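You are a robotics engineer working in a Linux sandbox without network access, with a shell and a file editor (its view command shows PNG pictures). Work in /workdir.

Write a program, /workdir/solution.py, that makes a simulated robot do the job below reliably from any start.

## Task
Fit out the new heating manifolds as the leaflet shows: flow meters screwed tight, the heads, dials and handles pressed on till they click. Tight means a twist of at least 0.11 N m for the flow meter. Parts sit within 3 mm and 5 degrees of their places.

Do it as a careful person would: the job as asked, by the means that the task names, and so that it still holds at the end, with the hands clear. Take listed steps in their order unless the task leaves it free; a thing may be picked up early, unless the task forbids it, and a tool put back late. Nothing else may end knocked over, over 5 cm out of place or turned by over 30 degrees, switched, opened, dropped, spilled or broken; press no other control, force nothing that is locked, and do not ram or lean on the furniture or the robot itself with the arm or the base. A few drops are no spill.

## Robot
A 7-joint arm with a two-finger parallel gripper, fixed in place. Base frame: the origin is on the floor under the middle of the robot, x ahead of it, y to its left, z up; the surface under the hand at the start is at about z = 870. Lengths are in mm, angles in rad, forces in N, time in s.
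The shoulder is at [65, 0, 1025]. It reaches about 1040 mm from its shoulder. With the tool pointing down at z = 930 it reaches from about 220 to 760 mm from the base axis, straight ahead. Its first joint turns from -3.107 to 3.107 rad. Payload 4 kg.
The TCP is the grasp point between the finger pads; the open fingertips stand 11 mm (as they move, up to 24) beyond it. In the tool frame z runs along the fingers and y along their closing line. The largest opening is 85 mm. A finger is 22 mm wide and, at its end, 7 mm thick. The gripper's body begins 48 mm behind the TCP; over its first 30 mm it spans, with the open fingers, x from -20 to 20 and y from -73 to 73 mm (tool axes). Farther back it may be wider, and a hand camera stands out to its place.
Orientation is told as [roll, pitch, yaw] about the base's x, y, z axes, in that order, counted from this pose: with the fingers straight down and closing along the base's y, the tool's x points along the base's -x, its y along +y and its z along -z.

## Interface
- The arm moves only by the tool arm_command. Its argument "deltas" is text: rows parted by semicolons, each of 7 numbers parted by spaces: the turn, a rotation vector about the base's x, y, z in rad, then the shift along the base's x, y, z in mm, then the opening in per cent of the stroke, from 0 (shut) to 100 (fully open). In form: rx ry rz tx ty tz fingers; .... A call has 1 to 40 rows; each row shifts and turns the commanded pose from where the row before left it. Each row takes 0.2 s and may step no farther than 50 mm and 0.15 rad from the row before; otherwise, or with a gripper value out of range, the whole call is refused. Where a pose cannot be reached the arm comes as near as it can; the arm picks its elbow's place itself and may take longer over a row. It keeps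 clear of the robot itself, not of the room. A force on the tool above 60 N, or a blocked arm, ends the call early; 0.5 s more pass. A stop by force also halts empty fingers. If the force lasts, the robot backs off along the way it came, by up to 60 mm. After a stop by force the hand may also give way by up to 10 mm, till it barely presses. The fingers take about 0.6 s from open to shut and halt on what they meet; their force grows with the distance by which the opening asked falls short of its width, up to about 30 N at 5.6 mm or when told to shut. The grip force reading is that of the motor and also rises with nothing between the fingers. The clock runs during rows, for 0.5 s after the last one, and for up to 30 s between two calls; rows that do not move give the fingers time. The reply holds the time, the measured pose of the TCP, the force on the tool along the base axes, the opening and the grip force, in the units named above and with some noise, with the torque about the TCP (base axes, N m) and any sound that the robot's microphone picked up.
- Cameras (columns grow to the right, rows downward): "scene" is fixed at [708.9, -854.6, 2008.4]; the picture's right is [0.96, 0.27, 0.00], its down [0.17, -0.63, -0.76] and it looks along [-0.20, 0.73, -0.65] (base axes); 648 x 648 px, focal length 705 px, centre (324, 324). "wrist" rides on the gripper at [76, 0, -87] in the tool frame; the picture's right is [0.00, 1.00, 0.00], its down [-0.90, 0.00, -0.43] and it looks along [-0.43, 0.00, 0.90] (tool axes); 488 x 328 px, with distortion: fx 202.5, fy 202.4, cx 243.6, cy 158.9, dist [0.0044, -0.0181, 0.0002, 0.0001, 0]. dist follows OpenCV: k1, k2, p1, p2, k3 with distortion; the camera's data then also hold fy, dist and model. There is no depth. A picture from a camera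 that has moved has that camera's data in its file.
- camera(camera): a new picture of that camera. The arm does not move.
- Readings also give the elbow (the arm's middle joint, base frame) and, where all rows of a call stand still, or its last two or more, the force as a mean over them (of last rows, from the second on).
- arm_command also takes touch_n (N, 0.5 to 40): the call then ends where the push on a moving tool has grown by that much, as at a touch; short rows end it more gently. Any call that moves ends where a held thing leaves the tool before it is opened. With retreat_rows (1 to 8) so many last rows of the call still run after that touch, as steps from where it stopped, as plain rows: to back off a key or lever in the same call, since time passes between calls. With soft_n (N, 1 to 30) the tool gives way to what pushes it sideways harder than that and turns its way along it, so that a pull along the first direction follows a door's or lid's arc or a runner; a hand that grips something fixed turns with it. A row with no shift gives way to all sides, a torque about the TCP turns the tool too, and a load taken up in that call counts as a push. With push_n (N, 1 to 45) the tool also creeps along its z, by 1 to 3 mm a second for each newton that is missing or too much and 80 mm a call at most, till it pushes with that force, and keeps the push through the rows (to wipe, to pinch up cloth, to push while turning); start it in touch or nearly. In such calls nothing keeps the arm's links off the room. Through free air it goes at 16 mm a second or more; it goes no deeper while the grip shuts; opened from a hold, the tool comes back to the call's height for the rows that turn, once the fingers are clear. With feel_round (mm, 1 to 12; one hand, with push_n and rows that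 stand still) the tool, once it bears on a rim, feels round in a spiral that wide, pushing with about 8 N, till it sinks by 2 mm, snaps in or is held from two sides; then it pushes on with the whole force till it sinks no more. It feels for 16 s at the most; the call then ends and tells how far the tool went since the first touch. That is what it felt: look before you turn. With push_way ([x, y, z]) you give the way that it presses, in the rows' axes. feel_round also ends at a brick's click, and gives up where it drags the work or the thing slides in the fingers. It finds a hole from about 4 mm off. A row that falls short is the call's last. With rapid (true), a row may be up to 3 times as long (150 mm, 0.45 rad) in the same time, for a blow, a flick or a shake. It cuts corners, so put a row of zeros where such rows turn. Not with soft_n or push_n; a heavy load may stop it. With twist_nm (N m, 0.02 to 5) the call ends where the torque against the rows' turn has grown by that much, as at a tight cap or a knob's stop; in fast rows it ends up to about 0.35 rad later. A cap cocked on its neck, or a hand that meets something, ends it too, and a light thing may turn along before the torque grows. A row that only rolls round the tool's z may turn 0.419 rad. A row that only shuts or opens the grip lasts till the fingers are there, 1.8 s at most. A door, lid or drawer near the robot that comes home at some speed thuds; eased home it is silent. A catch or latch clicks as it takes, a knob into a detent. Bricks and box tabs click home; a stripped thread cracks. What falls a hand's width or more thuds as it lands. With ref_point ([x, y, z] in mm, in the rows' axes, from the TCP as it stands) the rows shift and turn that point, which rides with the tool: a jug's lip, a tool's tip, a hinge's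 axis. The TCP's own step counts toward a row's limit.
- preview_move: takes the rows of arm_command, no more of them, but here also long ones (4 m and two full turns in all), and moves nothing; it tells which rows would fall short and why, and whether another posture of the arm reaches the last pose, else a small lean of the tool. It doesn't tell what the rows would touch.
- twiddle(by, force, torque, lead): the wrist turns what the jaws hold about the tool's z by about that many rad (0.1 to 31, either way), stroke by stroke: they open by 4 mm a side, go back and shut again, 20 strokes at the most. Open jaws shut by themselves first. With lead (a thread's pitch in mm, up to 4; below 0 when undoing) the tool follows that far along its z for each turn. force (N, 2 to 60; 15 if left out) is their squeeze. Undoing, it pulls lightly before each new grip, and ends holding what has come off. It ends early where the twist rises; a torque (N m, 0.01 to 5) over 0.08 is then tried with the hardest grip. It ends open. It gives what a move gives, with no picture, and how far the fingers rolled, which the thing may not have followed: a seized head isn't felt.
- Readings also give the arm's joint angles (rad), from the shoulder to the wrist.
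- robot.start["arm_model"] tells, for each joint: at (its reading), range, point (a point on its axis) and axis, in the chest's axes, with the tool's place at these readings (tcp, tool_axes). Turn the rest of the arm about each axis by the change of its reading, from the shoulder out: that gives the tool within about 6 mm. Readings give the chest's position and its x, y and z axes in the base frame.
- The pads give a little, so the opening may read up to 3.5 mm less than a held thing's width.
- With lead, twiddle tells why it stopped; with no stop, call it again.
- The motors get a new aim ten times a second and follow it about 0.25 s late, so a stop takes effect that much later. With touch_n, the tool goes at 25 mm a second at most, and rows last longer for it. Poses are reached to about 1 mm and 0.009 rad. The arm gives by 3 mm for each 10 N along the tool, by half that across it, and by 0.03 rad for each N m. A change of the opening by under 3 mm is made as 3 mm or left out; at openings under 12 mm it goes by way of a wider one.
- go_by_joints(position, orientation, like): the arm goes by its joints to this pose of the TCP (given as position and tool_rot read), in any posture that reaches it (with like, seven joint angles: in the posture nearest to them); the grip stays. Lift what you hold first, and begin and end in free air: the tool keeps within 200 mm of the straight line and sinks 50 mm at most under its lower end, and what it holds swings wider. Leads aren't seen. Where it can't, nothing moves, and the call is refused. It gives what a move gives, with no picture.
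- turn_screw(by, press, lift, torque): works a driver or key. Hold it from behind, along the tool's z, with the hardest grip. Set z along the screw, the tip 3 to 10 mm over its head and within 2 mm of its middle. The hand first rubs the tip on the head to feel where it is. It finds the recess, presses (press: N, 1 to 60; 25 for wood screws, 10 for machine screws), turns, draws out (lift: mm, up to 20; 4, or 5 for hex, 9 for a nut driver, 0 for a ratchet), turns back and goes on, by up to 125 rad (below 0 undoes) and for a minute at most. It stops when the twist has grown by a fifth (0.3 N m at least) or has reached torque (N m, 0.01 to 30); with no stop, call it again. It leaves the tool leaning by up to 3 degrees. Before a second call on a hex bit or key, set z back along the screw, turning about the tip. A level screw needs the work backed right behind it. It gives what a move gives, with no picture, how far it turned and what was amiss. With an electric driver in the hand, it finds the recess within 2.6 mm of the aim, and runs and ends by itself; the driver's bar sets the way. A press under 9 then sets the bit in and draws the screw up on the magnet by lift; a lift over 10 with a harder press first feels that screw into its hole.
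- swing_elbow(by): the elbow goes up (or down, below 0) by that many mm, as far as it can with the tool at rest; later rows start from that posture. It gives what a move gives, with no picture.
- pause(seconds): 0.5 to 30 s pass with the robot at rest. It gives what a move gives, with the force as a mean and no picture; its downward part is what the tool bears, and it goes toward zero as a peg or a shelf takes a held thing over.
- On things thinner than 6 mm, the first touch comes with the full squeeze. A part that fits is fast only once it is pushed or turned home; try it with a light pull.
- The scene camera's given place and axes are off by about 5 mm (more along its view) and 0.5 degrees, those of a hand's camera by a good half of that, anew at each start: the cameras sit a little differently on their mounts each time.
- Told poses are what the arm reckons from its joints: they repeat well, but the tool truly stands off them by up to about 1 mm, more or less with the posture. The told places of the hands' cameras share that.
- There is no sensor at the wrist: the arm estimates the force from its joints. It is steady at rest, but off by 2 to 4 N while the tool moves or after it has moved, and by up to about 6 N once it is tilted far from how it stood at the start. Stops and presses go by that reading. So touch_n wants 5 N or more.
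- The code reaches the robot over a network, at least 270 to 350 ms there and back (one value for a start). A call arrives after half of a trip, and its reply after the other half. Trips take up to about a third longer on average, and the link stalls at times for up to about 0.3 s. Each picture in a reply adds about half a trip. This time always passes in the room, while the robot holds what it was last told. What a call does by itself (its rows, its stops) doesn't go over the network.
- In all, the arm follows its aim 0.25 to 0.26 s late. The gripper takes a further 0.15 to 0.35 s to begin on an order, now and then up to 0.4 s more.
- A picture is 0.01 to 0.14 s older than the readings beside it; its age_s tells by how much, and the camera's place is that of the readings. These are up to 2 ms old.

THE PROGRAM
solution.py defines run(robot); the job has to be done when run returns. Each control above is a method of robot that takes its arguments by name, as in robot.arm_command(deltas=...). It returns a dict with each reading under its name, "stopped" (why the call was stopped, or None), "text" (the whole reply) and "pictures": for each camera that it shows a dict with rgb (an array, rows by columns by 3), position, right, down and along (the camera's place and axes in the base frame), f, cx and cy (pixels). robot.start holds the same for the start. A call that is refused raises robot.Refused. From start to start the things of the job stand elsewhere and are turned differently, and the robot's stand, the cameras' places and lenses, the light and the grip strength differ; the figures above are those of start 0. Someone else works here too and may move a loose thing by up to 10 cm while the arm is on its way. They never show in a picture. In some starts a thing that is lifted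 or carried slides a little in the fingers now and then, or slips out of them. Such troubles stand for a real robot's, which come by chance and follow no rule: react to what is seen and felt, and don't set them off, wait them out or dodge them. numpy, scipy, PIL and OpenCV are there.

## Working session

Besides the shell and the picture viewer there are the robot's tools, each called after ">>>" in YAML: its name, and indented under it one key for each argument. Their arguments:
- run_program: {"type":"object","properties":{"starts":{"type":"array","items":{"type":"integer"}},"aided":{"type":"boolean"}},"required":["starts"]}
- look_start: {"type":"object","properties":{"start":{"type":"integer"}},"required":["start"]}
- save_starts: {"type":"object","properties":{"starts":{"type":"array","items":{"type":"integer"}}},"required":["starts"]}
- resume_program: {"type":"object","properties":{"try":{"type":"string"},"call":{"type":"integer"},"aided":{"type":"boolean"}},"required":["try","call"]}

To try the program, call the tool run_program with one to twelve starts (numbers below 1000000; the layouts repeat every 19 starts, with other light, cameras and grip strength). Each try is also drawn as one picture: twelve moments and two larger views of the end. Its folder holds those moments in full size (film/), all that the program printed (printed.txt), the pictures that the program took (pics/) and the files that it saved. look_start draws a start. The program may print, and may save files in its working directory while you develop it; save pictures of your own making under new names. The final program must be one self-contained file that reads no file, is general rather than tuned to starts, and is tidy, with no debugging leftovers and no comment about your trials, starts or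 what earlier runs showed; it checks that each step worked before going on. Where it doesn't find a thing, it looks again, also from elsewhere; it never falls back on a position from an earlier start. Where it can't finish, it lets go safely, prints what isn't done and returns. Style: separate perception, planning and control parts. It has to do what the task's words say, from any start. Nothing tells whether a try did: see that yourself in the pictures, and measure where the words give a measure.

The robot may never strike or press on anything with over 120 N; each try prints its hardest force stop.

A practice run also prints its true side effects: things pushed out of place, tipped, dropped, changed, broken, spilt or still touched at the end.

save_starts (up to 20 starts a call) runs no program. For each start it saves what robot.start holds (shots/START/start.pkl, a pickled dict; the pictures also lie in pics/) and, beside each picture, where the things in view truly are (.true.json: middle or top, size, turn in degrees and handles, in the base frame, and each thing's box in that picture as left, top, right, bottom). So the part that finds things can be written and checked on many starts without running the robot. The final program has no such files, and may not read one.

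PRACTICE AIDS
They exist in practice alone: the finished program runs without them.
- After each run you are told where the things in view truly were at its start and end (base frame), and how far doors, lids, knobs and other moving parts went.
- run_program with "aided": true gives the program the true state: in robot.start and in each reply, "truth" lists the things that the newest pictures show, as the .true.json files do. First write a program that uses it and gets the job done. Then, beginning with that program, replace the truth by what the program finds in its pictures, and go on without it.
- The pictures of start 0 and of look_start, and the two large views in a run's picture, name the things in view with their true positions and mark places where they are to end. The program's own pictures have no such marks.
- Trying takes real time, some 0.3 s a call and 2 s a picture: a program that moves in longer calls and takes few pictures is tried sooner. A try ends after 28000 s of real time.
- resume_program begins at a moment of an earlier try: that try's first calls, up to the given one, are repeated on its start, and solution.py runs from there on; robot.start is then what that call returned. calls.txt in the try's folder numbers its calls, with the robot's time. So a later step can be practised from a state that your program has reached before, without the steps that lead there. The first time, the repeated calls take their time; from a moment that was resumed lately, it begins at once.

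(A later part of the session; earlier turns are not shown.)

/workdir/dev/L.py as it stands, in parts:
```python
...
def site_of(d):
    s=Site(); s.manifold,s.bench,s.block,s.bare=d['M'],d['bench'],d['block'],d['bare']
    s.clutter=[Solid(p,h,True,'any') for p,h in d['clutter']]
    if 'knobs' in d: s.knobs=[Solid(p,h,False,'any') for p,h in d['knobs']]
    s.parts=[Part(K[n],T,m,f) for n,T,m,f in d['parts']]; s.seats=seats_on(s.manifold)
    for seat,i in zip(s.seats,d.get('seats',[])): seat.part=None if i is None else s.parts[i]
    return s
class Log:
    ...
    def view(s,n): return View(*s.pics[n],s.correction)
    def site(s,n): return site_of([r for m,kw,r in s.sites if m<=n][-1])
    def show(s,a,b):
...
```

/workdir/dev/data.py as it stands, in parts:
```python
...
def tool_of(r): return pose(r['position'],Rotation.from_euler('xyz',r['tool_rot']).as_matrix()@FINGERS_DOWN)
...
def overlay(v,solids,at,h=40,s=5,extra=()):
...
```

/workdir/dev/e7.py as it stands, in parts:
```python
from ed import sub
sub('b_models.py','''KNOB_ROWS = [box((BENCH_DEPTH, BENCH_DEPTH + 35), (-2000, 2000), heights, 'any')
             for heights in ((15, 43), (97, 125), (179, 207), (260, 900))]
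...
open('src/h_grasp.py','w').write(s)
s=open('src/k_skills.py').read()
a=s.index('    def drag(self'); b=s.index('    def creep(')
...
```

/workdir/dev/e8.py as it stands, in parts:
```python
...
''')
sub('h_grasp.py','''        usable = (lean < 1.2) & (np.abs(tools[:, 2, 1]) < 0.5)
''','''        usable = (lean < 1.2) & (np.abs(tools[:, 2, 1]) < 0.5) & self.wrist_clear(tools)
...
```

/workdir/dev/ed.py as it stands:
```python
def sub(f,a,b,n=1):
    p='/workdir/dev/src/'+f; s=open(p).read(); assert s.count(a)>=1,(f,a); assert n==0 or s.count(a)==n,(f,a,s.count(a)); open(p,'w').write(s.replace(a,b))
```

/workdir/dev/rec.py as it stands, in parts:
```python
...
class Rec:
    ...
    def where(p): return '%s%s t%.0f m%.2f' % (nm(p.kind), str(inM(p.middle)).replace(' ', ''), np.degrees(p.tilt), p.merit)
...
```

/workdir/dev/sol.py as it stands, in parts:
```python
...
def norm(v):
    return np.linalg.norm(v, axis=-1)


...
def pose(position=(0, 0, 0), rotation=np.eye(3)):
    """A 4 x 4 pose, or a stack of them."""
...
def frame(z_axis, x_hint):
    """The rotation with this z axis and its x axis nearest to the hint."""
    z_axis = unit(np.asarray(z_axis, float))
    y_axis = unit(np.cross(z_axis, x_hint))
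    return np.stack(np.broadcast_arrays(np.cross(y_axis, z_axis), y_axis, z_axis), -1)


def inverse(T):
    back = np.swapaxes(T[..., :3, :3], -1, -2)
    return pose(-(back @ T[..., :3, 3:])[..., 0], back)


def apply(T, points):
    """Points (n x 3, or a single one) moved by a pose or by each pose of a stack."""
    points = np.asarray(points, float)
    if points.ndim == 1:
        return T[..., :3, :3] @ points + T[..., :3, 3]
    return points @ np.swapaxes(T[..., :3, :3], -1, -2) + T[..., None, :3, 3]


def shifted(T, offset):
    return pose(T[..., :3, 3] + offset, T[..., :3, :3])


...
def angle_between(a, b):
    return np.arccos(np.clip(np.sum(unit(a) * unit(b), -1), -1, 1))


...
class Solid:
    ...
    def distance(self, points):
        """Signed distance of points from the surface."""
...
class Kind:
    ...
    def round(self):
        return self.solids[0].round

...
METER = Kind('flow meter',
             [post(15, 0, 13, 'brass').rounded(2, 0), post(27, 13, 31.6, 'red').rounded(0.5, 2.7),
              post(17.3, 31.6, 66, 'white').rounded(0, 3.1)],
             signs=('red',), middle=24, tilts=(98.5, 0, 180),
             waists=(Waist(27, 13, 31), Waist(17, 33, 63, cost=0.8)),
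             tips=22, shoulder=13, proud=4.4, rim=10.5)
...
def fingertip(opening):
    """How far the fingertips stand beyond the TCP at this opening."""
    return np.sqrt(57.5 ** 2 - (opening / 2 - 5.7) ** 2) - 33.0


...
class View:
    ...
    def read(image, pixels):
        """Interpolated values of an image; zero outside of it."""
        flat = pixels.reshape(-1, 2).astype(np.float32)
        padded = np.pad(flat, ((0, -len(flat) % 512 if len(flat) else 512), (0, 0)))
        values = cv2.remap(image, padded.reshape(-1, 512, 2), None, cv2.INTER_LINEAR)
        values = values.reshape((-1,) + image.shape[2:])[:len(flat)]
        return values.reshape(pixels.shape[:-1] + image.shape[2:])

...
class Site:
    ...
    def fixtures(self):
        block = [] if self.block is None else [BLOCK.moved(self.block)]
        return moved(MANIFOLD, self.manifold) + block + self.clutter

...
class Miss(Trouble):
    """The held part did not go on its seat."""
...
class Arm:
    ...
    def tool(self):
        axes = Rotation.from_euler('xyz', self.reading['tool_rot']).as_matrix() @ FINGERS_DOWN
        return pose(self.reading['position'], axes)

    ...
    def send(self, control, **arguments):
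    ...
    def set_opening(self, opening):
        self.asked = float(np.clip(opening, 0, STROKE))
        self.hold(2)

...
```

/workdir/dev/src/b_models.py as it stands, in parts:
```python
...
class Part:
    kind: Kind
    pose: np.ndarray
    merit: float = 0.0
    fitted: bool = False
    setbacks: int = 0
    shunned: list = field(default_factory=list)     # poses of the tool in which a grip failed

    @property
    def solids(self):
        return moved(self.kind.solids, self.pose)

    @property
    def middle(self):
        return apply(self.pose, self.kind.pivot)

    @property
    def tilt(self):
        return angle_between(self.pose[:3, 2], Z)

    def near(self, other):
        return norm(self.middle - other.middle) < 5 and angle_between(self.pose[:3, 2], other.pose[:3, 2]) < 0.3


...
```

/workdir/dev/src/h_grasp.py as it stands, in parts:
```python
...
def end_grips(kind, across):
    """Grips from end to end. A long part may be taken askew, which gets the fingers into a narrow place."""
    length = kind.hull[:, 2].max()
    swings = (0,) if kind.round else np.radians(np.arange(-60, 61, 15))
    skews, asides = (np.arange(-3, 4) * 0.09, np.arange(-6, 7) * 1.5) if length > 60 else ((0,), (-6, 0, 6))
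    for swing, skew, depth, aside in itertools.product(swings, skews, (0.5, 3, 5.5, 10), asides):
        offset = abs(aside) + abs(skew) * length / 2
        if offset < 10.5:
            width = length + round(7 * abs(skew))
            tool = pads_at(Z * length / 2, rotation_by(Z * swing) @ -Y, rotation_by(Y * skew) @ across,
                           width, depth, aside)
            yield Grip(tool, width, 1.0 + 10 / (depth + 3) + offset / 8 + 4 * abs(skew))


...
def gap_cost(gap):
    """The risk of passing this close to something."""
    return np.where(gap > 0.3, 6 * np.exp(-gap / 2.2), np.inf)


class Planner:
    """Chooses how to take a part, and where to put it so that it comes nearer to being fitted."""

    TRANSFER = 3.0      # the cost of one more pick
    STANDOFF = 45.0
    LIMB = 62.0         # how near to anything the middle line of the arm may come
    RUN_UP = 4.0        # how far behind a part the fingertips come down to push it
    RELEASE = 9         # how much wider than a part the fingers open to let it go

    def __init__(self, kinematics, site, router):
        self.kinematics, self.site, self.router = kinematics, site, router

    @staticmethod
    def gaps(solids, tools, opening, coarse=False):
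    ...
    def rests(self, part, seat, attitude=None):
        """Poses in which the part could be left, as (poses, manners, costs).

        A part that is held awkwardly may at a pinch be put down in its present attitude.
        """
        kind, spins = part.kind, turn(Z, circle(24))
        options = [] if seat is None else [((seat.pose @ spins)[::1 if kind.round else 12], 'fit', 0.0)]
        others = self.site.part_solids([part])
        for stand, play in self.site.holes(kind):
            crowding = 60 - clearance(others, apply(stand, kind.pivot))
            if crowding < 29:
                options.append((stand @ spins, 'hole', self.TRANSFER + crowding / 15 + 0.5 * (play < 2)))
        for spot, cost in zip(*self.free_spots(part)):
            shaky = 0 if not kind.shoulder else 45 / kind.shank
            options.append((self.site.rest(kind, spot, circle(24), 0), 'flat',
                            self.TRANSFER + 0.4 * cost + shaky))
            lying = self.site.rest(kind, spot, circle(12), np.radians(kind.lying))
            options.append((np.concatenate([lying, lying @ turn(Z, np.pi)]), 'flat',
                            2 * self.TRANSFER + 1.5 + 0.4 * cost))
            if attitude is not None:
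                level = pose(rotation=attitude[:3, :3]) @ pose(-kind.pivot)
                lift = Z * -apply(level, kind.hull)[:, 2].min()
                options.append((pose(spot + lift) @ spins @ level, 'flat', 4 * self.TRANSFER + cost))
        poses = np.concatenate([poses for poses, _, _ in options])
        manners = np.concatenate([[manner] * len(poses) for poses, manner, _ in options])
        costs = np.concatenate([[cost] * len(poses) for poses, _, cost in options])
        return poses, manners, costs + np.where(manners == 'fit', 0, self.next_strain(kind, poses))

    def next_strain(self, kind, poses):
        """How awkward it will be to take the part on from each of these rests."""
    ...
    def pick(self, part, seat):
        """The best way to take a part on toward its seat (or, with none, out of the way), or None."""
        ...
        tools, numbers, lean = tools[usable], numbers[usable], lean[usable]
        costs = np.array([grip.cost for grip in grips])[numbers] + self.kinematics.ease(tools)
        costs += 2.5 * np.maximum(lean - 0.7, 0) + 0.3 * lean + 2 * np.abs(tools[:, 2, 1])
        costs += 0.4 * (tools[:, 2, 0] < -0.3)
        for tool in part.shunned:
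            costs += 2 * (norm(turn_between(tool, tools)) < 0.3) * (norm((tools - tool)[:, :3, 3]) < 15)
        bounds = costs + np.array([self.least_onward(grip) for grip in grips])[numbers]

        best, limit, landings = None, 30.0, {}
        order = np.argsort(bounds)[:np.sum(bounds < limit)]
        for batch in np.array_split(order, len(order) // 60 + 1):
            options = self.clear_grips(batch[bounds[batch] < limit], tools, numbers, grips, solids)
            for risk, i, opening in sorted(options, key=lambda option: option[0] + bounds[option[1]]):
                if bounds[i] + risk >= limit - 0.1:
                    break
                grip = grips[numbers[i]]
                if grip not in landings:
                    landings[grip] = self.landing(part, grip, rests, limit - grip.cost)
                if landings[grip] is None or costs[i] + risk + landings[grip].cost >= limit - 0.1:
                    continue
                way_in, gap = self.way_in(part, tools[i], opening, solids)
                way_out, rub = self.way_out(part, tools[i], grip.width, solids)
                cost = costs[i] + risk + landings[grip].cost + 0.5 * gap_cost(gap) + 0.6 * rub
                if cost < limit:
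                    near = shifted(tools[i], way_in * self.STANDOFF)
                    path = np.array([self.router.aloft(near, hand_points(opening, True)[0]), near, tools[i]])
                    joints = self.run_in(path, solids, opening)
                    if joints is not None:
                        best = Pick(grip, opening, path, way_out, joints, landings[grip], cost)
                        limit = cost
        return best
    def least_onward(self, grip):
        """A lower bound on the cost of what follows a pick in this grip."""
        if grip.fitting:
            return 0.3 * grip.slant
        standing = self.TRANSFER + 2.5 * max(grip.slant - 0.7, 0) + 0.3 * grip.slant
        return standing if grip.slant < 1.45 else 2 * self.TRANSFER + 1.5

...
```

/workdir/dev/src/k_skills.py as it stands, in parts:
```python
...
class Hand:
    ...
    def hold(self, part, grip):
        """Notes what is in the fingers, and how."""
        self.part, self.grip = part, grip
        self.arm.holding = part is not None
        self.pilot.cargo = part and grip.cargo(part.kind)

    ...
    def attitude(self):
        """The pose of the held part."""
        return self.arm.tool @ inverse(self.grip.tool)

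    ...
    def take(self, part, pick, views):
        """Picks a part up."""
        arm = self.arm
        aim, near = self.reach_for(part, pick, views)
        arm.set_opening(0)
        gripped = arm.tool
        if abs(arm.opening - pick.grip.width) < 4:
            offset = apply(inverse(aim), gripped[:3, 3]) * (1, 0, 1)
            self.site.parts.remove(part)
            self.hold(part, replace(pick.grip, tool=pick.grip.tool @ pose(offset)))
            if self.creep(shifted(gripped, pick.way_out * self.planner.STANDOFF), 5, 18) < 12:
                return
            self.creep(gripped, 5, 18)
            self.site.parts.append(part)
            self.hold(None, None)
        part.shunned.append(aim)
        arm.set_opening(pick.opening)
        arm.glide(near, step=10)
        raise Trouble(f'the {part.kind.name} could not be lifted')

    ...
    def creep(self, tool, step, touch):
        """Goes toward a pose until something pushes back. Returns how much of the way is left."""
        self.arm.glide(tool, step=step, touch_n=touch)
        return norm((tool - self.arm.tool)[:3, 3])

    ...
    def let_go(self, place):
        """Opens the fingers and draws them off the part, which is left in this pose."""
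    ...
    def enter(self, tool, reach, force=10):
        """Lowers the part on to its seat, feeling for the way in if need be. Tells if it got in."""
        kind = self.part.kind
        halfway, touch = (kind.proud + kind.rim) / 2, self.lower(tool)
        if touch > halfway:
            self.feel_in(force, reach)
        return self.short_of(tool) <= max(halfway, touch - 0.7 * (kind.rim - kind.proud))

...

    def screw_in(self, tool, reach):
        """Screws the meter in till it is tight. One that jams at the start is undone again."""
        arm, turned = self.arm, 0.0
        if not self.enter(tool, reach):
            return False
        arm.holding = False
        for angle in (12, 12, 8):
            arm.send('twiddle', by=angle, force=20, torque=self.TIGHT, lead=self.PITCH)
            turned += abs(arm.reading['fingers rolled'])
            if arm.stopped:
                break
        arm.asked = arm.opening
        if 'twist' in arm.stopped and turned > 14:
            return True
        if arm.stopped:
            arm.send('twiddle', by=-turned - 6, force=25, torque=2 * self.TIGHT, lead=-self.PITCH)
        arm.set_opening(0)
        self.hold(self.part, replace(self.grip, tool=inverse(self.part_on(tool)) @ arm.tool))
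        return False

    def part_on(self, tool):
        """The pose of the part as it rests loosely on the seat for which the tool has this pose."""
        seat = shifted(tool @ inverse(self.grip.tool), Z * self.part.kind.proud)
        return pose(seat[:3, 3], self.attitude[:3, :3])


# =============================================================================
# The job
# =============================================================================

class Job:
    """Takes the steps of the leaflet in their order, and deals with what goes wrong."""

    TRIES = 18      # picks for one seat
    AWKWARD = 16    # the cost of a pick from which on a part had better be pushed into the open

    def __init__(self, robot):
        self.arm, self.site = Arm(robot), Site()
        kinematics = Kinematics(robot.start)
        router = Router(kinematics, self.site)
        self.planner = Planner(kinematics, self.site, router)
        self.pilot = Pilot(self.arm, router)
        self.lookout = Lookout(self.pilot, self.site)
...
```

```bash
cd /workdir/dev; export OMP_NUM_THREADS=1; cat > w2.py <<'E'
from L import *
np.set_printoptions(precision=2,suppress=True,linewidth=200)
for tag in sys.argv[1:]:
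    L=Log(tag); M=inverse(L.sites[0][2]['M'])
    for n,(name,kw,r) in L.calls.items():
        if name=='twiddle' and not isinstance(r,str):
            m=n-1
            while isinstance(L.calls[m][2],str) or 'grip_width' not in L.calls[m][2] or L.calls[m][0]=='camera': m-=1
            p=L.calls[m][2]; A,B=M@tool_of(p),M@tool_of(r)
            print(tag,n,'by',kw['by'],'rolled',r['fingers rolled'],'%.0fs'%(r['time']-p['time']),'z %.1f>%.1f'%(A[2,3],B[2,3]),'dxy',(B-A)[:2,3].round(1),'lean %.1f'%np.degrees(angle_between(B[:3,2],-Z)),'w%.0f'%r['grip_width'],'Fz %.0f>%.0f'%(p['ft_force'][2],r['ft_force'][2]),'q3 %.1f>%.1f q7 %.1f>%.1f'%(p['joint angles'][2],r['joint angles'][2],p['joint angles'][6],r['joint angles'][6]),(r['stopped'] or '')[:60])
E
python w2.py 19_8 19_10 19_12 19_17 19_0 19_3 | head -70; python - <<'E'
from L import *
L=Log('19_8')
for n in (565,566,666,667): print(L.calls[n][1],L.calls[n][2]['text'][:900],'\n')
E
```

```text
19_8 494 by 12 rolled 12.008 58s z 113.2>111.8 dxy [ 0.1 -0.2] lean 0.9 w39 Fz 0>3 q3 0.0>0.1 q7 -1.6>-1.0 
19_8 495 by 12 rolled 6.58 42s z 111.8>110.0 dxy [-0.5  0.9] lean 1.3 w39 Fz 3>1 q3 0.1>0.1 q7 -1.0>-0.8 the twist at the wrist rose to the torque asked for
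19_8 565 by 12 rolled 12.008 52s z 112.8>111.7 dxy [ 0.3 -1. ] lean 0.6 w40 Fz 7>0 q3 -0.0>0.7 q7 1.6>-0.7 
19_8 566 by 12 rolled 6.789 42s z 111.7>111.7 dxy [-0.   0.2] lean 1.1 w40 Fz 0>1 q3 0.7>0.7 q7 -0.7>-0.4 the twist at the wrist rose to the torque asked for
19_8 617 by 12 rolled 12.008 59s z 113.9>112.4 dxy [-0.3 -1.2] lean 0.6 w39 Fz 3>0 q3 0.1>0.1 q7 -1.3>-0.7 
19_8 618 by 12 rolled 6.824 42s z 112.4>111.3 dxy [-0.   0.2] lean 1.5 w40 Fz 0>2 q3 0.1>0.1 q7 -0.7>-0.4 the twist at the wrist rose to the torque asked for
19_8 665 by 12 rolled 12.008 52s z 113.8>114.3 dxy [0.4 0.5] lean 0.6 w39 Fz 2>-0 q3 0.0>1.5 q7 -1.2>-3.1 
19_8 666 by 12 rolled 6.283 46s z 114.3>119.7 dxy [ 0.4 -1.5] lean 0.3 w17 Fz -0>1 q3 1.5>0.7 q7 -3.1>-0.4 the grip shut on nothing
19_8 667 by -24.291 rolled -16.057 76s z 119.7>123.9 dxy [-0.4  0.9] lean 0.3 w26 Fz 1>1 q3 0.7>-0.2 q7 -0.4>2.8 
19_10 651 by 12 rolled 12.008 50s z 113.0>111.1 dxy [-0.2  1. ] lean 0.3 w39 Fz 2>1 q3 0.0>-0.0 q7 1.2>-1.4 
19_10 652 by 12 rolled 6.842 43s z 111.1>109.7 dxy [-0.2 -0.2] lean 0.5 w39 Fz 1>1 q3 -0.0>-0.1 q7 -1.4>-1.0 the twist at the wrist rose to the torque asked for
19_10 701 by 12 rolled 9.774 61s z 115.2>120.7 dxy [-0.7 -0.7] lean 2.4 w17 Fz -3>1 q3 0.1>-0.1 q7 -2.2>0.5 the grip shut on nothing
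19_10 702 by -15.774 rolled -14.661 76s z 120.7>130.6 dxy [-1.6 -1.7] lean 2.3 w17 Fz 1>1 q3 -0.1>-0.0 q7 0.5>2.6 it has come off its thread and is still held
19_10 739 by 12 rolled 12.008 49s z 114.1>111.1 dxy [-1.4 -1.9] lean 0.9 w40 Fz 2>0 q3 0.1>0.0 q7 0.8>-1.8 
19_10 740 by 12 rolled 6.493 41s z 111.1>110.2 dxy [-0.1  0.5] lean 1.0 w40 Fz 0>1 q3 0.0>-0.1 q7 -1.8>-1.5 the twist at the wrist rose to the torque asked for
19_10 845 by 12 rolled 12.008 50s z 114.8>112.8 dxy [0.1 1.4] lean 0.3 w39 Fz 1>-1 q3 0.1>0.0 q7 1.5>-1.1 
19_10 846 by 12 rolled 6.737 41s z 112.8>112.1 dxy [-0.  -0.7] lean 0.7 w39 Fz -1>1 q3 0.0>0.0 q7 -1.1>-0.7 the twist at the wrist rose to the torque asked for
19_10 894 by 12 rolled 12.008 60s z 113.6>111.5 dxy [0.2 0.6] lean 1.0 w39 Fz 10>0 q3 0.0>0.1 q7 -1.9>-1.4 
19_10 895 by 12 rolled 6.842 42s z 111.5>110.8 dxy [ 0.1 -0.2] lean 1.3 w39 Fz 0>1 q3 0.1>0.1 q7 -1.4>-1.0 the twist at the wrist rose to the torque asked for
19_12 603 by 12 rolled 12.008 58s z 114.2>112.5 dxy [ 0.1 -0.3] lean 0.8 w39 Fz 3>0 q3 0.0>0.0 q7 -1.9>-1.3 
19_12 604 by 12 rolled 6.737 43s z 112.5>111.1 dxy [0.2 0.3] lean 0.6 w39 Fz 0>0 q3 0.0>0.0 q7 -1.3>-1.0 the twist at the wrist rose to the torque asked for
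19_12 654 by 12 rolled 12.008 59s z 114.4>113.6 dxy [-0.2 -0.8] lean 0.1 w39 Fz 4>1 q3 0.0>0.1 q7 -1.7>-1.2 
19_12 655 by 12 rolled 6.475 41s z 113.6>112.8 dxy [-0.2 -0.2] lean 0.7 w40 Fz 1>2 q3 0.1>0.0 q7 -1.2>-0.8 the twist at the wrist rose to the torque asked for
19_12 701 by 12 rolled 12.008 52s z 113.8>110.9 dxy [ 0.2 -0.1] lean 0.5 w39 Fz 3>2 q3 0.0>0.8 q7 1.5>-0.8 
19_12 702 by 12 rolled 6.615 43s z 110.9>109.0 dxy [ 0.7 -0.5] lean 1.4 w39 Fz 2>2 q3 0.8>0.7 q7 -0.8>-0.6 the twist at the wrist rose to the torque asked for
19_12 889 by 12 rolled 12.008 58s z 113.3>111.0 dxy [0.5 1.5] lean 1.1 w39 Fz 3>1 q3 0.0>0.1 q7 -1.5>-0.9 
19_12 890 by 12 rolled 6.632 42s z 111.0>109.7 dxy [-0.5 -0. ] lean 0.9 w39 Fz 1>1 q3 0.1>0.1 q7 -0.9>-0.5 the twist at the wrist rose to the torque asked for
19_17 483 by 12 rolled 12.008 50s z 113.9>111.6 dxy [-0.1  0.8] lean 0.8 w39 Fz 0>-1 q3 0.0>0.5 q7 1.8>-0.6 
19_17 484 by 12 rolled 6.51 42s z 111.6>110.7 dxy [ 0.2 -0.1] lean 1.0 w40 Fz -1>0 q3 0.5>0.9 q7 -0.6>-1.1 the twist at the wrist rose to the torque asked for
19_17 508 by 12 rolled 12.008 49s z 114.2>112.1 dxy [-0.3  0.7] lean 1.0 w39 Fz 1>-1 q3 -0.0>0.4 q7 1.9>-0.5 
19_17 509 by 12 rolled 6.632 42s z 112.1>111.6 dxy [ 0.  -0.5] lean 1.6 w40 Fz -1>-1 q3 0.4>0.8 q7 -0.5>-1.1 the twist at the wrist rose to the torque asked for
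19_17 582 by 12 rolled 12.008 51s z 113.1>111.3 dxy [-0.2 -0.4] lean 0.8 w39 Fz 1>-1 q3 0.0>1.3 q7 -1.1>-3.1 
19_17 583 by 12 rolled 6.685 50s z 111.3>109.9 dxy [-0.1 -0.1] lean 0.9 w39 Fz -1>0 q3 1.3>0.8 q7 -3.1>-0.9 the twist at the wrist rose to the torque asked for
19_17 692 by 12 rolled 12.008 49s z 114.8>113.4 dxy [-0.2 -0. ] lean 0.3 w39 Fz 1>-2 q3 0.0>0.4 q7 2.1>-0.3 
19_17 693 by 12 rolled 6.685 41s z 113.4>112.8 dxy [0. 0.] lean 0.7 w40 Fz -2>-1 q3 0.4>0.7 q7 -0.3>-0.8 the twist at the wrist rose to the torque asked for
19_0 530 by 12 rolled 12.008 48s z 114.5>112.1 dxy [ 0.  -1.4] lean 0.4 w40 Fz 2>0 q3 -0.1>-0.2 q7 1.6>-1.0 
19_0 531 by 12 rolled 6.754 42s z 112.1>110.1 dxy [-0.4 -0.2] lean 0.9 w40 Fz 0>0 q3 -0.2>-0.3 q7 -1.0>-0.7 the twist at the wrist rose to the torque asked for
19_0 600 by 12 rolled 12.008 49s z 115.1>111.7 dxy [-0.3  1. ] lean 0.7 w39 Fz 1>-1 q3 -0.1>-0.2 q7 1.7>-0.9 
19_0 601 by 12 rolled 6.475 44s z 111.7>110.3 dxy [ 0.2 -0.5] lean 0.5 w40 Fz -1>1 q3 -0.2>-0.2 q7 -0.9>-0.5 the twist at the wrist rose to the torque asked for
19_0 654 by 12 rolled 12.008 48s z 113.4>111.1 dxy [-0.3  0.6] lean 0.7 w40 Fz 0>0 q3 -0.1>-0.1 q7 1.9>-0.7 
19_0 655 by 12 rolled 6.65 41s z 111.1>109.7 dxy [-0.1 -0.2] lean 0.9 w40 Fz 0>1 q3 -0.1>-0.2 q7 -0.7>-0.3 the twist at the wrist rose to the torque asked for
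19_3 453 by 12 rolled 12.008 49s z 113.9>110.9 dxy [-0.3 -0.3] lean 0.7 w40 Fz 1>1 q3 0.1>0.3 q7 0.2>-2.3 
19_3 454 by 12 rolled 6.859 50s z 110.9>109.3 dxy [0.3 0.5] lean 1.0 w40 Fz 1>1 q3 0.3>-0.0 q7 -2.3>0.0 the twist at the wrist rose to the torque asked for
19_3 524 by 12 rolled 12.008 58s z 113.9>111.5 dxy [-0.1 -0.3] lean 1.0 w39 Fz 1>0 q3 0.0>0.1 q7 -1.5>-0.9 
19_3 525 by 12 rolled 6.632 43s z 111.5>109.8 dxy [-0.1  0.1] lean 0.9 w40 Fz 0>2 q3 0.1>0.1 q7 -0.9>-0.5 the twist at the wrist rose to the torque asked for
19_3 576 by 12 rolled 12.008 49s z 113.6>111.2 dxy [ 0.1 -1.1] lean 0.9 w40 Fz -0>2 q3 0.0>0.2 q7 1.8>-0.7 
19_3 577 by 12 rolled 6.807 43s z 111.2>109.7 dxy [-0.2  0.5] lean 1.1 w40 Fz 2>2 q3 0.2>0.2 q7 -0.7>-0.4 the twist at the wrist rose to the torque asked for
19_3 644 by 12 rolled 12.008 58s z 113.7>111.1 dxy [ 0.  -1.2] lean 0.7 w39 Fz 3>2 q3 0.1>0.2 q7 -1.2>-0.6 
19_3 645 by 12 rolled 6.528 41s z 111.1>110.3 dxy [0.2 0.3] lean 1.1 w40 Fz 2>1 q3 0.2>0.2 q7 -0.6>-0.3 the twist at the wrist rose to the torque asked for
{'by': 12, 'force': 20, 'torque': 0.25, 'lead': 1.5} time: 1374.6
position: [441.0, -35.9, 981.6]
tool_rot: [0.011, 0.002, 2.129]
ft_force: [-2.2, -0.8, 0.3]
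mean force: [-2.2, -0.85, 0.35]
torque: [-0.01, -0.25, -0.21]
grip_width: 40.3
finger_force: 0.1
joint angles: [0.452, 0.283, 0.696, 1.805, -0.19, 1.131, -0.703]
elbow: [172.0, 46.9, 1428.0]
chest position: [0.1, 0.2, 1024.9]
chest axes: [[1.0, 0.0, 0.0], [0.0, 1.0, 0.0], [0.0, 0.0, 1.0]]
fingers rolled: 12.008
strokes: 5 

{'by': 12, 'force': 20, 'torque': 0.25, 'lead': 1.5} time: 1417.1
position: [441.0, -35.7, 981.6]
tool_rot: [0.019, 0.005, 2.409]
ft_force: [-0.2, -0.4, 1.0]
mean force: [-0.19, -0.3, 0.94]
torque: [-0.11, 0.12, -0.33]
grip_width: 39.6
finger_force: 0.1
joint angles: [0.461, 0.283, 0.696, 1.805, -0.178, 1.127, -0.44]
elbow: [172.1, 48.0, 1427.9]
chest position: [0.1, 0.2, 1024.9]
chest axes: [[1.0, 0.0, 0.0], [0.0, 1.0, 0.0], [0.0, 0.0, 1.0]]
fingers rolled: 6.789
strokes: 5
stopped: the twist at the wrist rose to the torque asked for 

{'by': 12, 'force': 20, 'torque': 0.25, 'lead': 1.5} time: 1821.9
position: [441.5, -136.9, 989.6]
tool_rot: [-0.003, 0.004, 2.133]
ft_force: [-2.1, -0.7, 1.2]
mean force: [-1.66, -1.2, 2.01]
torque: [-0.01, -0.28, -0.28]
grip_width: 16.8
finger_force: 35.6
joint angles: [0.162, 0.316, 0.677, 1.731, -0.215, 1.164, -0.433]
elbow: [193.8, 14.9, 1422.9]
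chest position: [0.1, 0.2, 1024.9]
chest axes: [[1.0, 0.0, 0.0], [0.0, 1.0, 0.0], [0.0, 0.0, 1.0]]
fingers rolled: 6.283
strokes: 3
stopped: the grip shut on nothing 

{'by': -24.291, 'force': 25, 'torque': 0.5, 'lead': -1.5} time: 1897.5
position: [441.1, -136.0, 993.8]
tool_rot: [0.002, 0.005, -0.658]
ft_force: [-1.0, -0.5, 1.0]
mean force: [-1.01, -0.51, 0.99]
torque: [0.04, 0.02, -0.14]
grip_width: 25.7
finger_force: 0.0
joint angles: [-0.531, 0.298, -0.239, 1.689, 0.072, 1.168, 2.758]
elbow: [162.0, -67.0, 1428.1]
chest position: [0.1, 0.2, 1024.9]
chest axes: [[1.0, 0.0, 0.0], [0.0, 1.0, 0.0], [0.0, 0.0, 1.0]]
fingers rolled: -16.057
strokes: 6 
```

```bash
cd /workdir/dev; export OMP_NUM_THREADS=1; python - <<'E'
from ed import sub
s=open('src/k_skills.py').read()
a=s.index('    def screw_in(self, tool, reach):'); b=s.index('# ====',a)
s=s[:a]+'''    def screw_in(self, tool, reach):
        """Screws the meter in till it is tight. One that jams at the start is undone again."""
        arm, seat = self.arm, tool @ inverse(self.grip.tool)
        if not self.enter(tool, reach):
            return False
        arm.holding = False
        if self.twist(seat, 1, self.TIGHT) > 14 and 'twist' in arm.stopped:
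            return True
        self.twist(seat, -1, 2 * self.TIGHT)
        if 'come off' not in arm.stopped:
            self.let_go(seat)
            raise Miss('the flow meter went neither in nor out')
        arm.set_opening(0)
        perch = pose(apply(seat, Z * METER.proud), self.attitude[:3, :3])
        self.hold(self.part, replace(self.grip, tool=inverse(perch) @ arm.tool))
        return False

    def twist(self, seat, way, torque):
        """Turns the meter on a seat in or out till it stops or comes off. Returns the angle turned.

        The fingers creep up the collar, so they are set back on it after every few strokes.
        """
        arm, turned = self.arm, 0.0
        collar = apply(seat, Z * (METER.tips + 1 + fingertip(self.grip.width)))
        for _ in range(6):
            arm.send('twiddle', by=5 * way, force=20, torque=torque, lead=way * self.PITCH)
            turned += abs(arm.reading['fingers rolled'])
            arm.asked = arm.opening
            if 'twist' in arm.stopped or 'come off' in arm.stopped:
                break
            if arm.opening < self.grip.width + 8:
                arm.set_opening(self.grip.width + 12)
            self.creep(pose(collar, frame(-Z, arm.tool[:3, 0])), 3, 10)
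        return turned


'''+s[b:]
open('src/k_skills.py','w').write(s)
E
cut -c1-170 ../runs/019_start12/trace.txt | sed -n '/^1[2-9][0-9] /p;/^2[0-4][0-9] /p;/^7[0-9][0-9] /p;/^8[0-6][0-9] /p'; python - <<'E'
from L import *
L=Log('19_12'); L.show(172,183); L.show(714,723)
E
```

```text
120 263s plan meter[4,13,27] t99 m0.87 TRUE[-1.3,1.1,-1.0] t99 c22.8 w68/77 sl90 lean13 -> flat98 [-72, -440] 0.3s
120 263s   SHOVE [ 0. 80.  0.] 4.0s
135 299s plan blue handle[121,-282,7] t90 m0.87 TRUE[-0.8,1.3,-0.0] t90 c9.9 w54/70 sl90 lean0 -> flat90 [-60, -404] 0.2s
144 321s   reach TRUE[0.1,1.4,0.0] t90 short 0.8
154 347s   inhand same m0.98 TRUE[1.2,0.4,-0.8] t90
156 353s   lowered 0.0 
168 379s plan meter[5,76,27] t99 m0.92 TRUE[-0.6,0.6,-1.0] t99 c14.8 w27/43 sl90 lean9 -> flat98 [-39, -708] 1.9s
177 404s   reach TRUE[0.8,0.4,0.9] t99 short 1.7
182 412s   TROUBLE in advance Trouble the flow meter could not be lifted at [-6, 78, 89] ['take']
189 421s plan meter[5,76,27] t99 m0.88 TRUE[-1.7,0.5,-1.0] t100 c14.7 w27/43 sl90 lean9 -> flat98 [-39, -708] 1.9s
199 447s   reach TRUE[-1.8,-0.2,0.8] t100 short 0.7
204 456s   TROUBLE in advance Trouble the flow meter could not be lifted at [-5, 78, 88] ['take']
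211 466s plan meter[4,77,27] t99 m0.86 TRUE[-0.7,-0.1,-0.1] t101 c15.4 w27/43 sl105 lean12 -> flat98 [-39, -708] 2.1s
218 481s   reach TRUE[-0.7,0.2,0.1] t101 short 1.0
223 490s   TROUBLE in advance Trouble the flow meter could not be lifted at [8, 64, 88] ['take']
229 498s plan meter[4,76,27] t99 m0.86 TRUE[-0.7,0.4,-0.1] t102 c15.5 w27/43 sl105 lean12 -> flat98 [-39, -708] 2.2s
237 519s   reach TRUE[1.0,0.1,0.3] t102 short 0.6
242 527s   TROUBLE in advance Trouble the flow meter could not be lifted at [7, 65, 89] ['take']
700 1653s   lowered 3.9 
702 1747s   screw_in True -0.9  6.615
704 1749s   seat 10 True TRUE[-1.0,1.0,-0.6] t0
710 1760s plan meter[4,76,27] t98 m0.85 TRUE[-1.1,0.3,0.9] t103 c16.5 w27/43 sl90 lean22 -> flat98 [-39, -528] 2.5s
717 1776s   reach TRUE[-0.6,0.1,-1.0] t103 short 0.8
722 1786s   TROUBLE in advance Trouble the flow meter could not be lifted at [-2, 100, 86] ['take']
728 1795s plan meter[4,76,27] t98 m0.82 TRUE[-0.5,0.1,0.9] t104 c15.8 w27/43 sl105 lean12 -> flat98 [-39, -528] 2.2s
735 1810s   reach TRUE[-0.3,0.3,-0.8] t104 short 0.6
740 1819s   TROUBLE in advance Trouble the flow meter could not be lifted at [9, 87, 86] ['take']
747 1829s plan meter[3,78,27] t99 m0.70 TRUE[1.0,-0.2,2.0] t106 c15.2 w27/43 sl105 lean12 -> flat98 [-39, -528] 2.2s
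758 1859s   reach TRUE[0.0,0.9,1.3] t106 short 1.3
763 1868s   TROUBLE in advance Trouble the flow meter could not be lifted at [6, 89, 89] ['take']
769 1876s plan meter[3,77,31] t107 m0.76 TRUE[0.5,0.3,0.9] t110 c15.0 w27/43 sl90 lean26 -> flat98 [-39, -528] 2.7s
776 1891s   reach TRUE[0.7,0.5,0.3] t110 short 1.1
781 1899s   TROUBLE in advance Trouble the flow meter could not be lifted at [-11, 99, 89] ['take']
790 1918s plan meter[3,76,35] t112 m0.85 TRUE[-1.6,1.2,-2.4] t111 c12.9 w27/43 sl105 lean20 -> flat98 [-39, -528] 1.7s
798 1937s   reach TRUE[-1.5,-0.7,1.3] t111 short 2.2
803 1945s   TROUBLE in advance Trouble the flow meter could not be lifted at [-3, 57, 92] ['take']
810 1956s plan meter[3,76,36] t113 m0.85 TRUE[-1.2,0.4,-2.0] t112 c13.6 w27/43 sl105 lean20 -> flat98 [-39, -528] 2.0s
821 1987s   reach TRUE[1.3,0.0,1.0] t112 short 0.8
831 2013s   inhand same m0.86 TRUE[-0.3,0.6,2.0] t108
833 2018s   lowered 5.8 
840 2029s plan meter[-61,-540,14] t98 m0.85 TRUE[0.0,0.4,-0.4] t99 c7.8 w27/43 sl60 lean38 -> hole0 [-75, 227] 0.6s
850 2058s   reach TRUE[-0.4,-0.2,0.3] t99 short 0.7
858 2075s   inhand same m0.81 TRUE[-0.7,-0.2,0.3] t0
860 2080s   lowered -0.6 
869 2096s plan meter[-74,227,36] t0 m0.95 TRUE[-1.3,0.2,-0.0] t0 c0.2 w27/43 sl0 lean0 -> fit0 [-42, -208] 0.4s
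172 go_by_ {} [-28.5  93.9 154.1] z [ 0.07  0.1  -0.99] F [-0.1, -1.7, -0.6] w 42.9 {}
173 go_by_ {} [ -5.8  77.7 128.5] z [ 0.14 -0.02 -0.99] F [-2.1, -0.9, -0.2] w 42.9 {}
174 arm_co {} [-6.3 78.7 88.5] z [ 0.15 -0.03 -0.99] F [0.4, -0.5, 1.0] w 42.9 {"joints allow a turn about the tool's z of": [6.283, -1.571]}
175 camera 
176 arm_co {} [-5.9 78.4 88.1] z [ 0.15 -0.03 -0.99] F [-0.3, -0.9, 0.5] w 42.9 {"joints allow a turn about the tool's z of": [6.283, -1.571]}
177 arm_co {'touch_n': 8.0} [ 0.7 75.2 44. ] z [ 0.14 -0.03 -0.99] F [-1.8, -1.8, 0.7] w 42.9 {"joints allow a turn about the tool's z of": [6.283, -1.571]}
178 arm_co {} [ 1.  75.6 44.1] z [ 0.14 -0.02 -0.99] F [-0.7, -0.6, 0.3] w 26.9 {"joints allow a turn about the tool's z of": [6.283, -1.571]}
179 arm_co {'touch_n': 18} [ 0.8 77.  44.8] z [ 0.14 -0.03 -0.99] F [-0.2, -1.8, -0.2] w 26.9 {'stopped': "stopped in row 5: the force on the tool changed by as much as was asked; the commanded pose now lies on the row's line, as far along as t
180 arm_co {'touch_n': 18} [ 0.6 76.5 44.8] z [ 0.15 -0.02 -0.99] F [0.0, -1.5, 2.2] w 26.9 {"joints allow a turn about the tool's z of": [6.283, -1.571]}
181 arm_co {} [ 0.8 76.3 44.1] z [ 0.15 -0.02 -0.99] F [0.6, -1.4, 0.9] w 43.2 {"joints allow a turn about the tool's z of": [6.283, -1.571]}
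182 arm_co {} [-5.7 77.9 88.7] z [ 0.14 -0.02 -0.99] F [1.4, -1.7, -1.2] w 43.2 {"joints allow a turn about the tool's z of": [6.283, -1.571]}
183 arm_co {} [ -6.1  77.9 128.3] z [ 0.14 -0.02 -0.99] F [-0.6, -1.5, 0.0] w 43.2 {"joints allow a turn about the tool's z of": [6.283, -0.873]}
714 arm_co {} [ -1.5 100.5  87.2] z [ 0.07 -0.37 -0.93] F [-2.1, 0.4, 3.1] w 43.2 {"joints allow a turn about the tool's z of": [2.967, -4.538]}
715 camera 
716 arm_co {} [-2.5 99.8 88.5] z [ 0.06 -0.36 -0.93] F [-1.9, 0.2, 1.1] w 43.2 {"joints allow a turn about the tool's z of": [2.967, -4.538]}
717 arm_co {'touch_n': 8.0} [ 0.  84.1 45.9] z [ 0.07 -0.36 -0.93] F [-1.1, 1.4, 2.9] w 43.2 {"joints allow a turn about the tool's z of": [2.967, -4.712]}
718 arm_co {} [-0.2 83.8 46.4] z [ 0.07 -0.36 -0.93] F [-1.9, -0.7, 4.0] w 26.4 {"joints allow a turn about the tool's z of": [2.967, -4.712]}
719 arm_co {'touch_n': 18} [-0.5 84.7 47.7] z [ 0.06 -0.37 -0.93] F [-1.1, 0.8, 2.4] w 26.4 {'stopped': "stopped in row 4: the force on the tool changed by as much as was asked; the commanded pose now lies on the row's line, as far along as t
720 arm_co {'touch_n': 18} [-0.5 84.2 47.7] z [ 0.07 -0.35 -0.93] F [-3.7, 0.3, 5.2] w 26.4 {"joints allow a turn about the tool's z of": [2.967, -4.712]}
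721 arm_co {} [-0.5 84.2 47.6] z [ 0.06 -0.35 -0.93] F [-0.8, 0.6, 1.2] w 43.2 {"joints allow a turn about the tool's z of": [2.967, -4.712]}
722 arm_co {} [ -1.9 100.1  86.5] z [ 0.07 -0.36 -0.93] F [-1.6, 0.4, 1.0] w 43.2 {"joints allow a turn about the tool's z of": [2.967, -4.538]}
723 arm_co {} [ -1.8  99.9 177. ] z [ 0.07 -0.36 -0.93] F [-2.3, -0.2, 1.9] w 43.2 {"joints allow a turn about the tool's z of": [2.967, -4.363]}
```

```bash
cd /workdir/dev; export OMP_NUM_THREADS=1; cat > x10.py <<'E'
from L import *
L=Log(sys.argv[1]); ims=[]
for n in eval(sys.argv[2]):
    m=max(k for k in L.pics if k<=n); v=L.view(m)
    nn,kw,r=[s for s in L.sites if s[1]['tag']=='pick' and s[0]<=n][-1]; site=site_of(r); p=site.parts[kw['part']]
    print(m,(inverse(site.manifold)@p.pose).round(2)[:3,2:].T)
    ims.append(overlay(v,p.solids,p.middle,80,3,[s for s in site.fixtures() if s.distance(p.middle)<40] if len(sys.argv)>3 else ()))
n=3
while len(ims)%n: ims.append(ims[0]*0)
cv2.imwrite('/workdir/dev/a.png',np.vstack([np.hstack(ims[i:i+n]) for i in range(0,len(ims),n)]))
E
python x10.py 19_12 "[120,168,175,189,710,790]"
```

```text
120 [[-0.53  0.84 -0.15]
 [16.44 -6.58 30.28]]
168 [[-0.97  0.18 -0.15]
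 [28.38 71.57 30.3 ]]
175 [[-0.97  0.18 -0.15]
 [28.38 71.57 30.3 ]]
189 [[-0.97  0.17 -0.15]
 [28.46 71.9  30.31]]
710 [[-0.97  0.19 -0.15]
 [27.74 71.45 30.35]]
790 [[-0.92  0.12 -0.37]
 [25.57 72.95 44.07]]
```

View /workdir/dev/a.png

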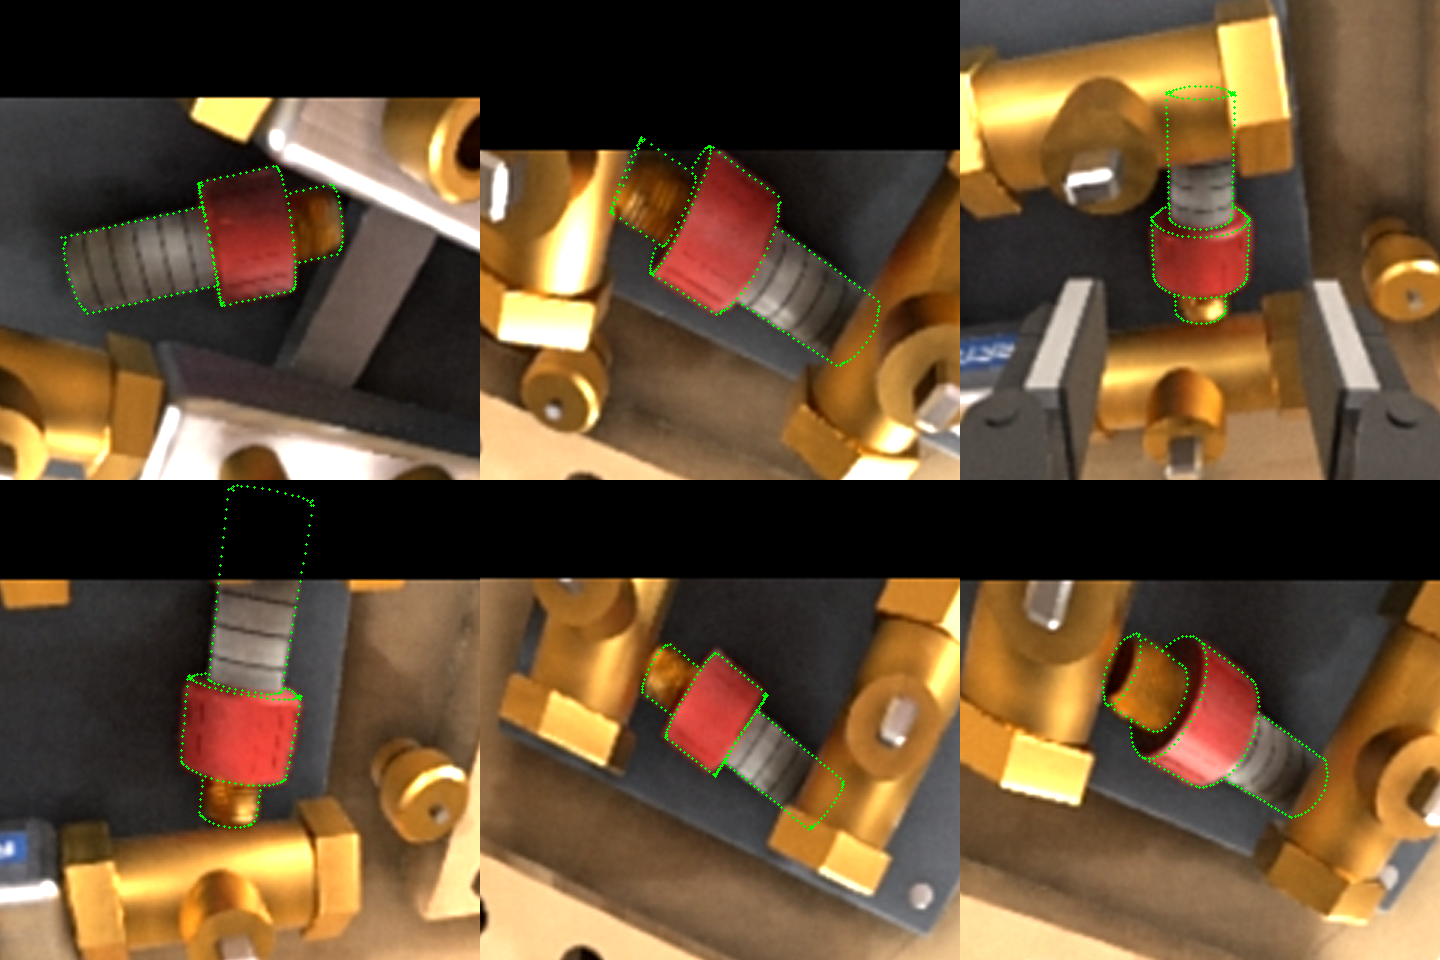

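```bash
cd /workdir/dev; export OMP_NUM_THREADS=1; cat s11.py; python - <<'E'
from ed import sub
sub('h_grasp.py','''    skews, asides = (np.arange(-3, 4) * 0.09, np.arange(-6, 7) * 1.5) if length > 60 else ((0,), (-6, 0, 6))
    for swing, skew, depth, aside in itertools.product(swings, skews, (0.5, 3, 5.5, 10), asides):
        offset = abs(aside) + abs(skew) * length / 2
        if offset < 10.5:
            width = length + round(7 * abs(skew))
''','''    skews, asides = (np.arange(-5, 6) * 0.09, np.arange(-6, 7) * 1.5) if length > 60 else ((0,), (-6, 0, 6))
    for swing, skew, depth, aside in itertools.product(swings, skews, (0.5, 3, 5.5, 10), asides):
        offset = abs(aside) + max(abs(skew) * length / 2 - 5, 0)
        if offset < 10.5:
            width = length + round(length * (np.cos(skew) - 1) + 12 * abs(skew))
''')
sub('h_grasp.py','''                            2 * self.TRANSFER + 1.5 + 0.4 * cost))''','''                            self.LYING + 0.4 * cost))''')
sub('h_grasp.py','''options.append((pose(spot + lift) @ spins @ level, 'flat', 4 * self.TRANSFER + cost))''','''options.append((pose(spot + lift) @ spins @ level, 'flat', self.LYING + 4.5 + cost))''')
sub('h_grasp.py','''else 2 * self.TRANSFER + 1.5''','''else self.LYING''')
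sub('h_grasp.py','''    STANDOFF = 45.0
''','''    LYING = 9.5         # the cost of the picks that follow once a part is left on its side
    STANDOFF = 45.0
''')
sub('h_grasp.py','''        return poses, manners, costs + np.where(manners == 'fit', 0, self.next_strain(kind, poses))
''','''        onward = self.next_strain(kind, poses)
        for old in part.history + [part.pose]:
            onward += 3 * ((norm(apply(poses - old, kind.pivot)) < 40) & (poses[:, :3, 2] @ old[:3, 2] > 0.9))
        return poses, manners, costs + np.where(manners == 'fit', 0, onward)
''')
sub('h_grasp.py','''        A part that is held awkwardly may at a pinch be put down in its present attitude.
''','''        A part that is held awkwardly may at a pinch be put down in its present attitude.
        Leaving it as it has lain before gains nothing.
''')
sub('h_grasp.py','best, limit, landings = None, 30.0, {}','best, limit, landings = None, 32.0, {}')
sub('h_grasp.py','0.5 * gap_cost(gap) + 0.6 * rub','0.5 * gap_cost(gap) + 0.4 * rub + 0.15 * rub ** 2')
sub('b_models.py','''    shunned: list = field(default_factory=list)     # poses of the tool in which a grip failed
''','''    shunned: list = field(default_factory=list)     # poses of the tool in which a grip failed
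    history: list = field(default_factory=list)     # poses from which it has been taken
''')
sub('k_skills.py','''            if self.creep(shifted(gripped, pick.way_out * self.planner.STANDOFF), 5, 18) < 12:
                return''','''            if self.creep(shifted(gripped, pick.way_out * self.planner.STANDOFF), 5, 18) < 12:
                part.history.append(part.pose)
                return''')
sub('k_skills.py','AWKWARD = 16 ','AWKWARD = 20 ')
E
python build.py rec.py; time python s11.py "[0,12,17]" | cut -c1-200
```

```text
from s7 import *
K={k.name:k for k in STOCK}
def seat_for(kind,site):
    M=site.manifold
    if kind is INSERT: return M@pose(RETURN_PORTS[1]-Z*14)
    if kind is HEAD: return M@pose(RETURN_PORTS[1]-Z*6)
    if kind is METER: return M@pose(FLOW_PORTS[1]-Z*14)
    c=kind.name.split()[0]
    if 'dial' in kind.name: return M@pose(POCKETS[c]-Z*16)
    return M@pose(SPINDLES[c]-Z*10)@turn(Z,np.pi/2)
F=pickle.load(open('/workdir/dev/found_all.pkl','rb'))
def setup(s):
    site,vs,st=load(s); site.parts=[Part(K[n],T) for n,T in F[s]]
    site.knobs=[Solid(p,h,False,'any') for p,h in pickle.load(open('/workdir/dev/knobs.pkl','rb'))[s]]
    g=np.array([(x,y,0) for x in range(80,320,30) for y in range(-540,460,30)],float); site.bare=apply(site.bench,g)
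    kin=Kinematics(st); return site,kin,Planner(kin,site,Router(kin,site))
if __name__=='__main__':
  for s in eval(sys.argv[1]):
    site,kin,pl=setup(s); out=[]
    for p in sorted(site.parts,key=lambda p:list(STOCK).index(p.kind)):
        t=time.time(); k=pl.pick(p,Seat(p.kind,seat_for(p.kind,site))); t=time.time()-t
        tag=f"{short(p.kind.name)}{np.degrees(p.tilt):.0f}"
        if k is None: out.append(f"{tag}{apply(inverse(site.manifold),p.middle).round()} NONE {t:.1f}s"); continue
        if len(sys.argv)>2 or k.cost>10.5 or t>4: out.append(f"{tag}{apply(inverse(site.manifold),p.middle)[:2].round()} c{k.cost:.1f} w{k.grip.width:.0f}/{k.opening} sl{np.degrees(k.grip.slant):.0f} {k.landing.manner}{np.degrees(angle_between(k.landing.pose[:3,2],Z)):.0f} {t:.1f}s")
    print(s,'; '.join(out),flush=True)
0 head90[ 150. -449.] c11.2 w40/56 sl105 flat90 4.5s; meter99[ 1. 14.] c15.1 w67/83 sl90 flat98 1.6s; meter98[144.  46.] c11.2 w27/43 sl105 flat98 0.4s; meter90[ 40. 125.] c15.9 w66/82 sl90 flat98 2.1
12 insert0[ 32. 133.] c10.6 w22/27 sl0 fit0 0.7s; meter99[171. 322.] c13.1 w27/43 sl105 flat98 0.5s; meter99[ 4. 13. 27.] NONE 0.4s; meter99[ -5. 104.] c14.9 w27/36 sl105 flat98 0.9s; meter98[-71. 108
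17 meter98[-4. 24. 27.] NONE 0.4s; meter99[ 56. 347.] c13.6 w66/82 sl90 flat98 0.8s; dial180[-93. 390.] c13.9 w40/56 sl135 flat90 0.5s; handle90[ 100. -499.] c12.2 w54/70 sl105 flat90 0.2s
real	0m37.915s
user	0m36.917s
sys	0m0.692s
```

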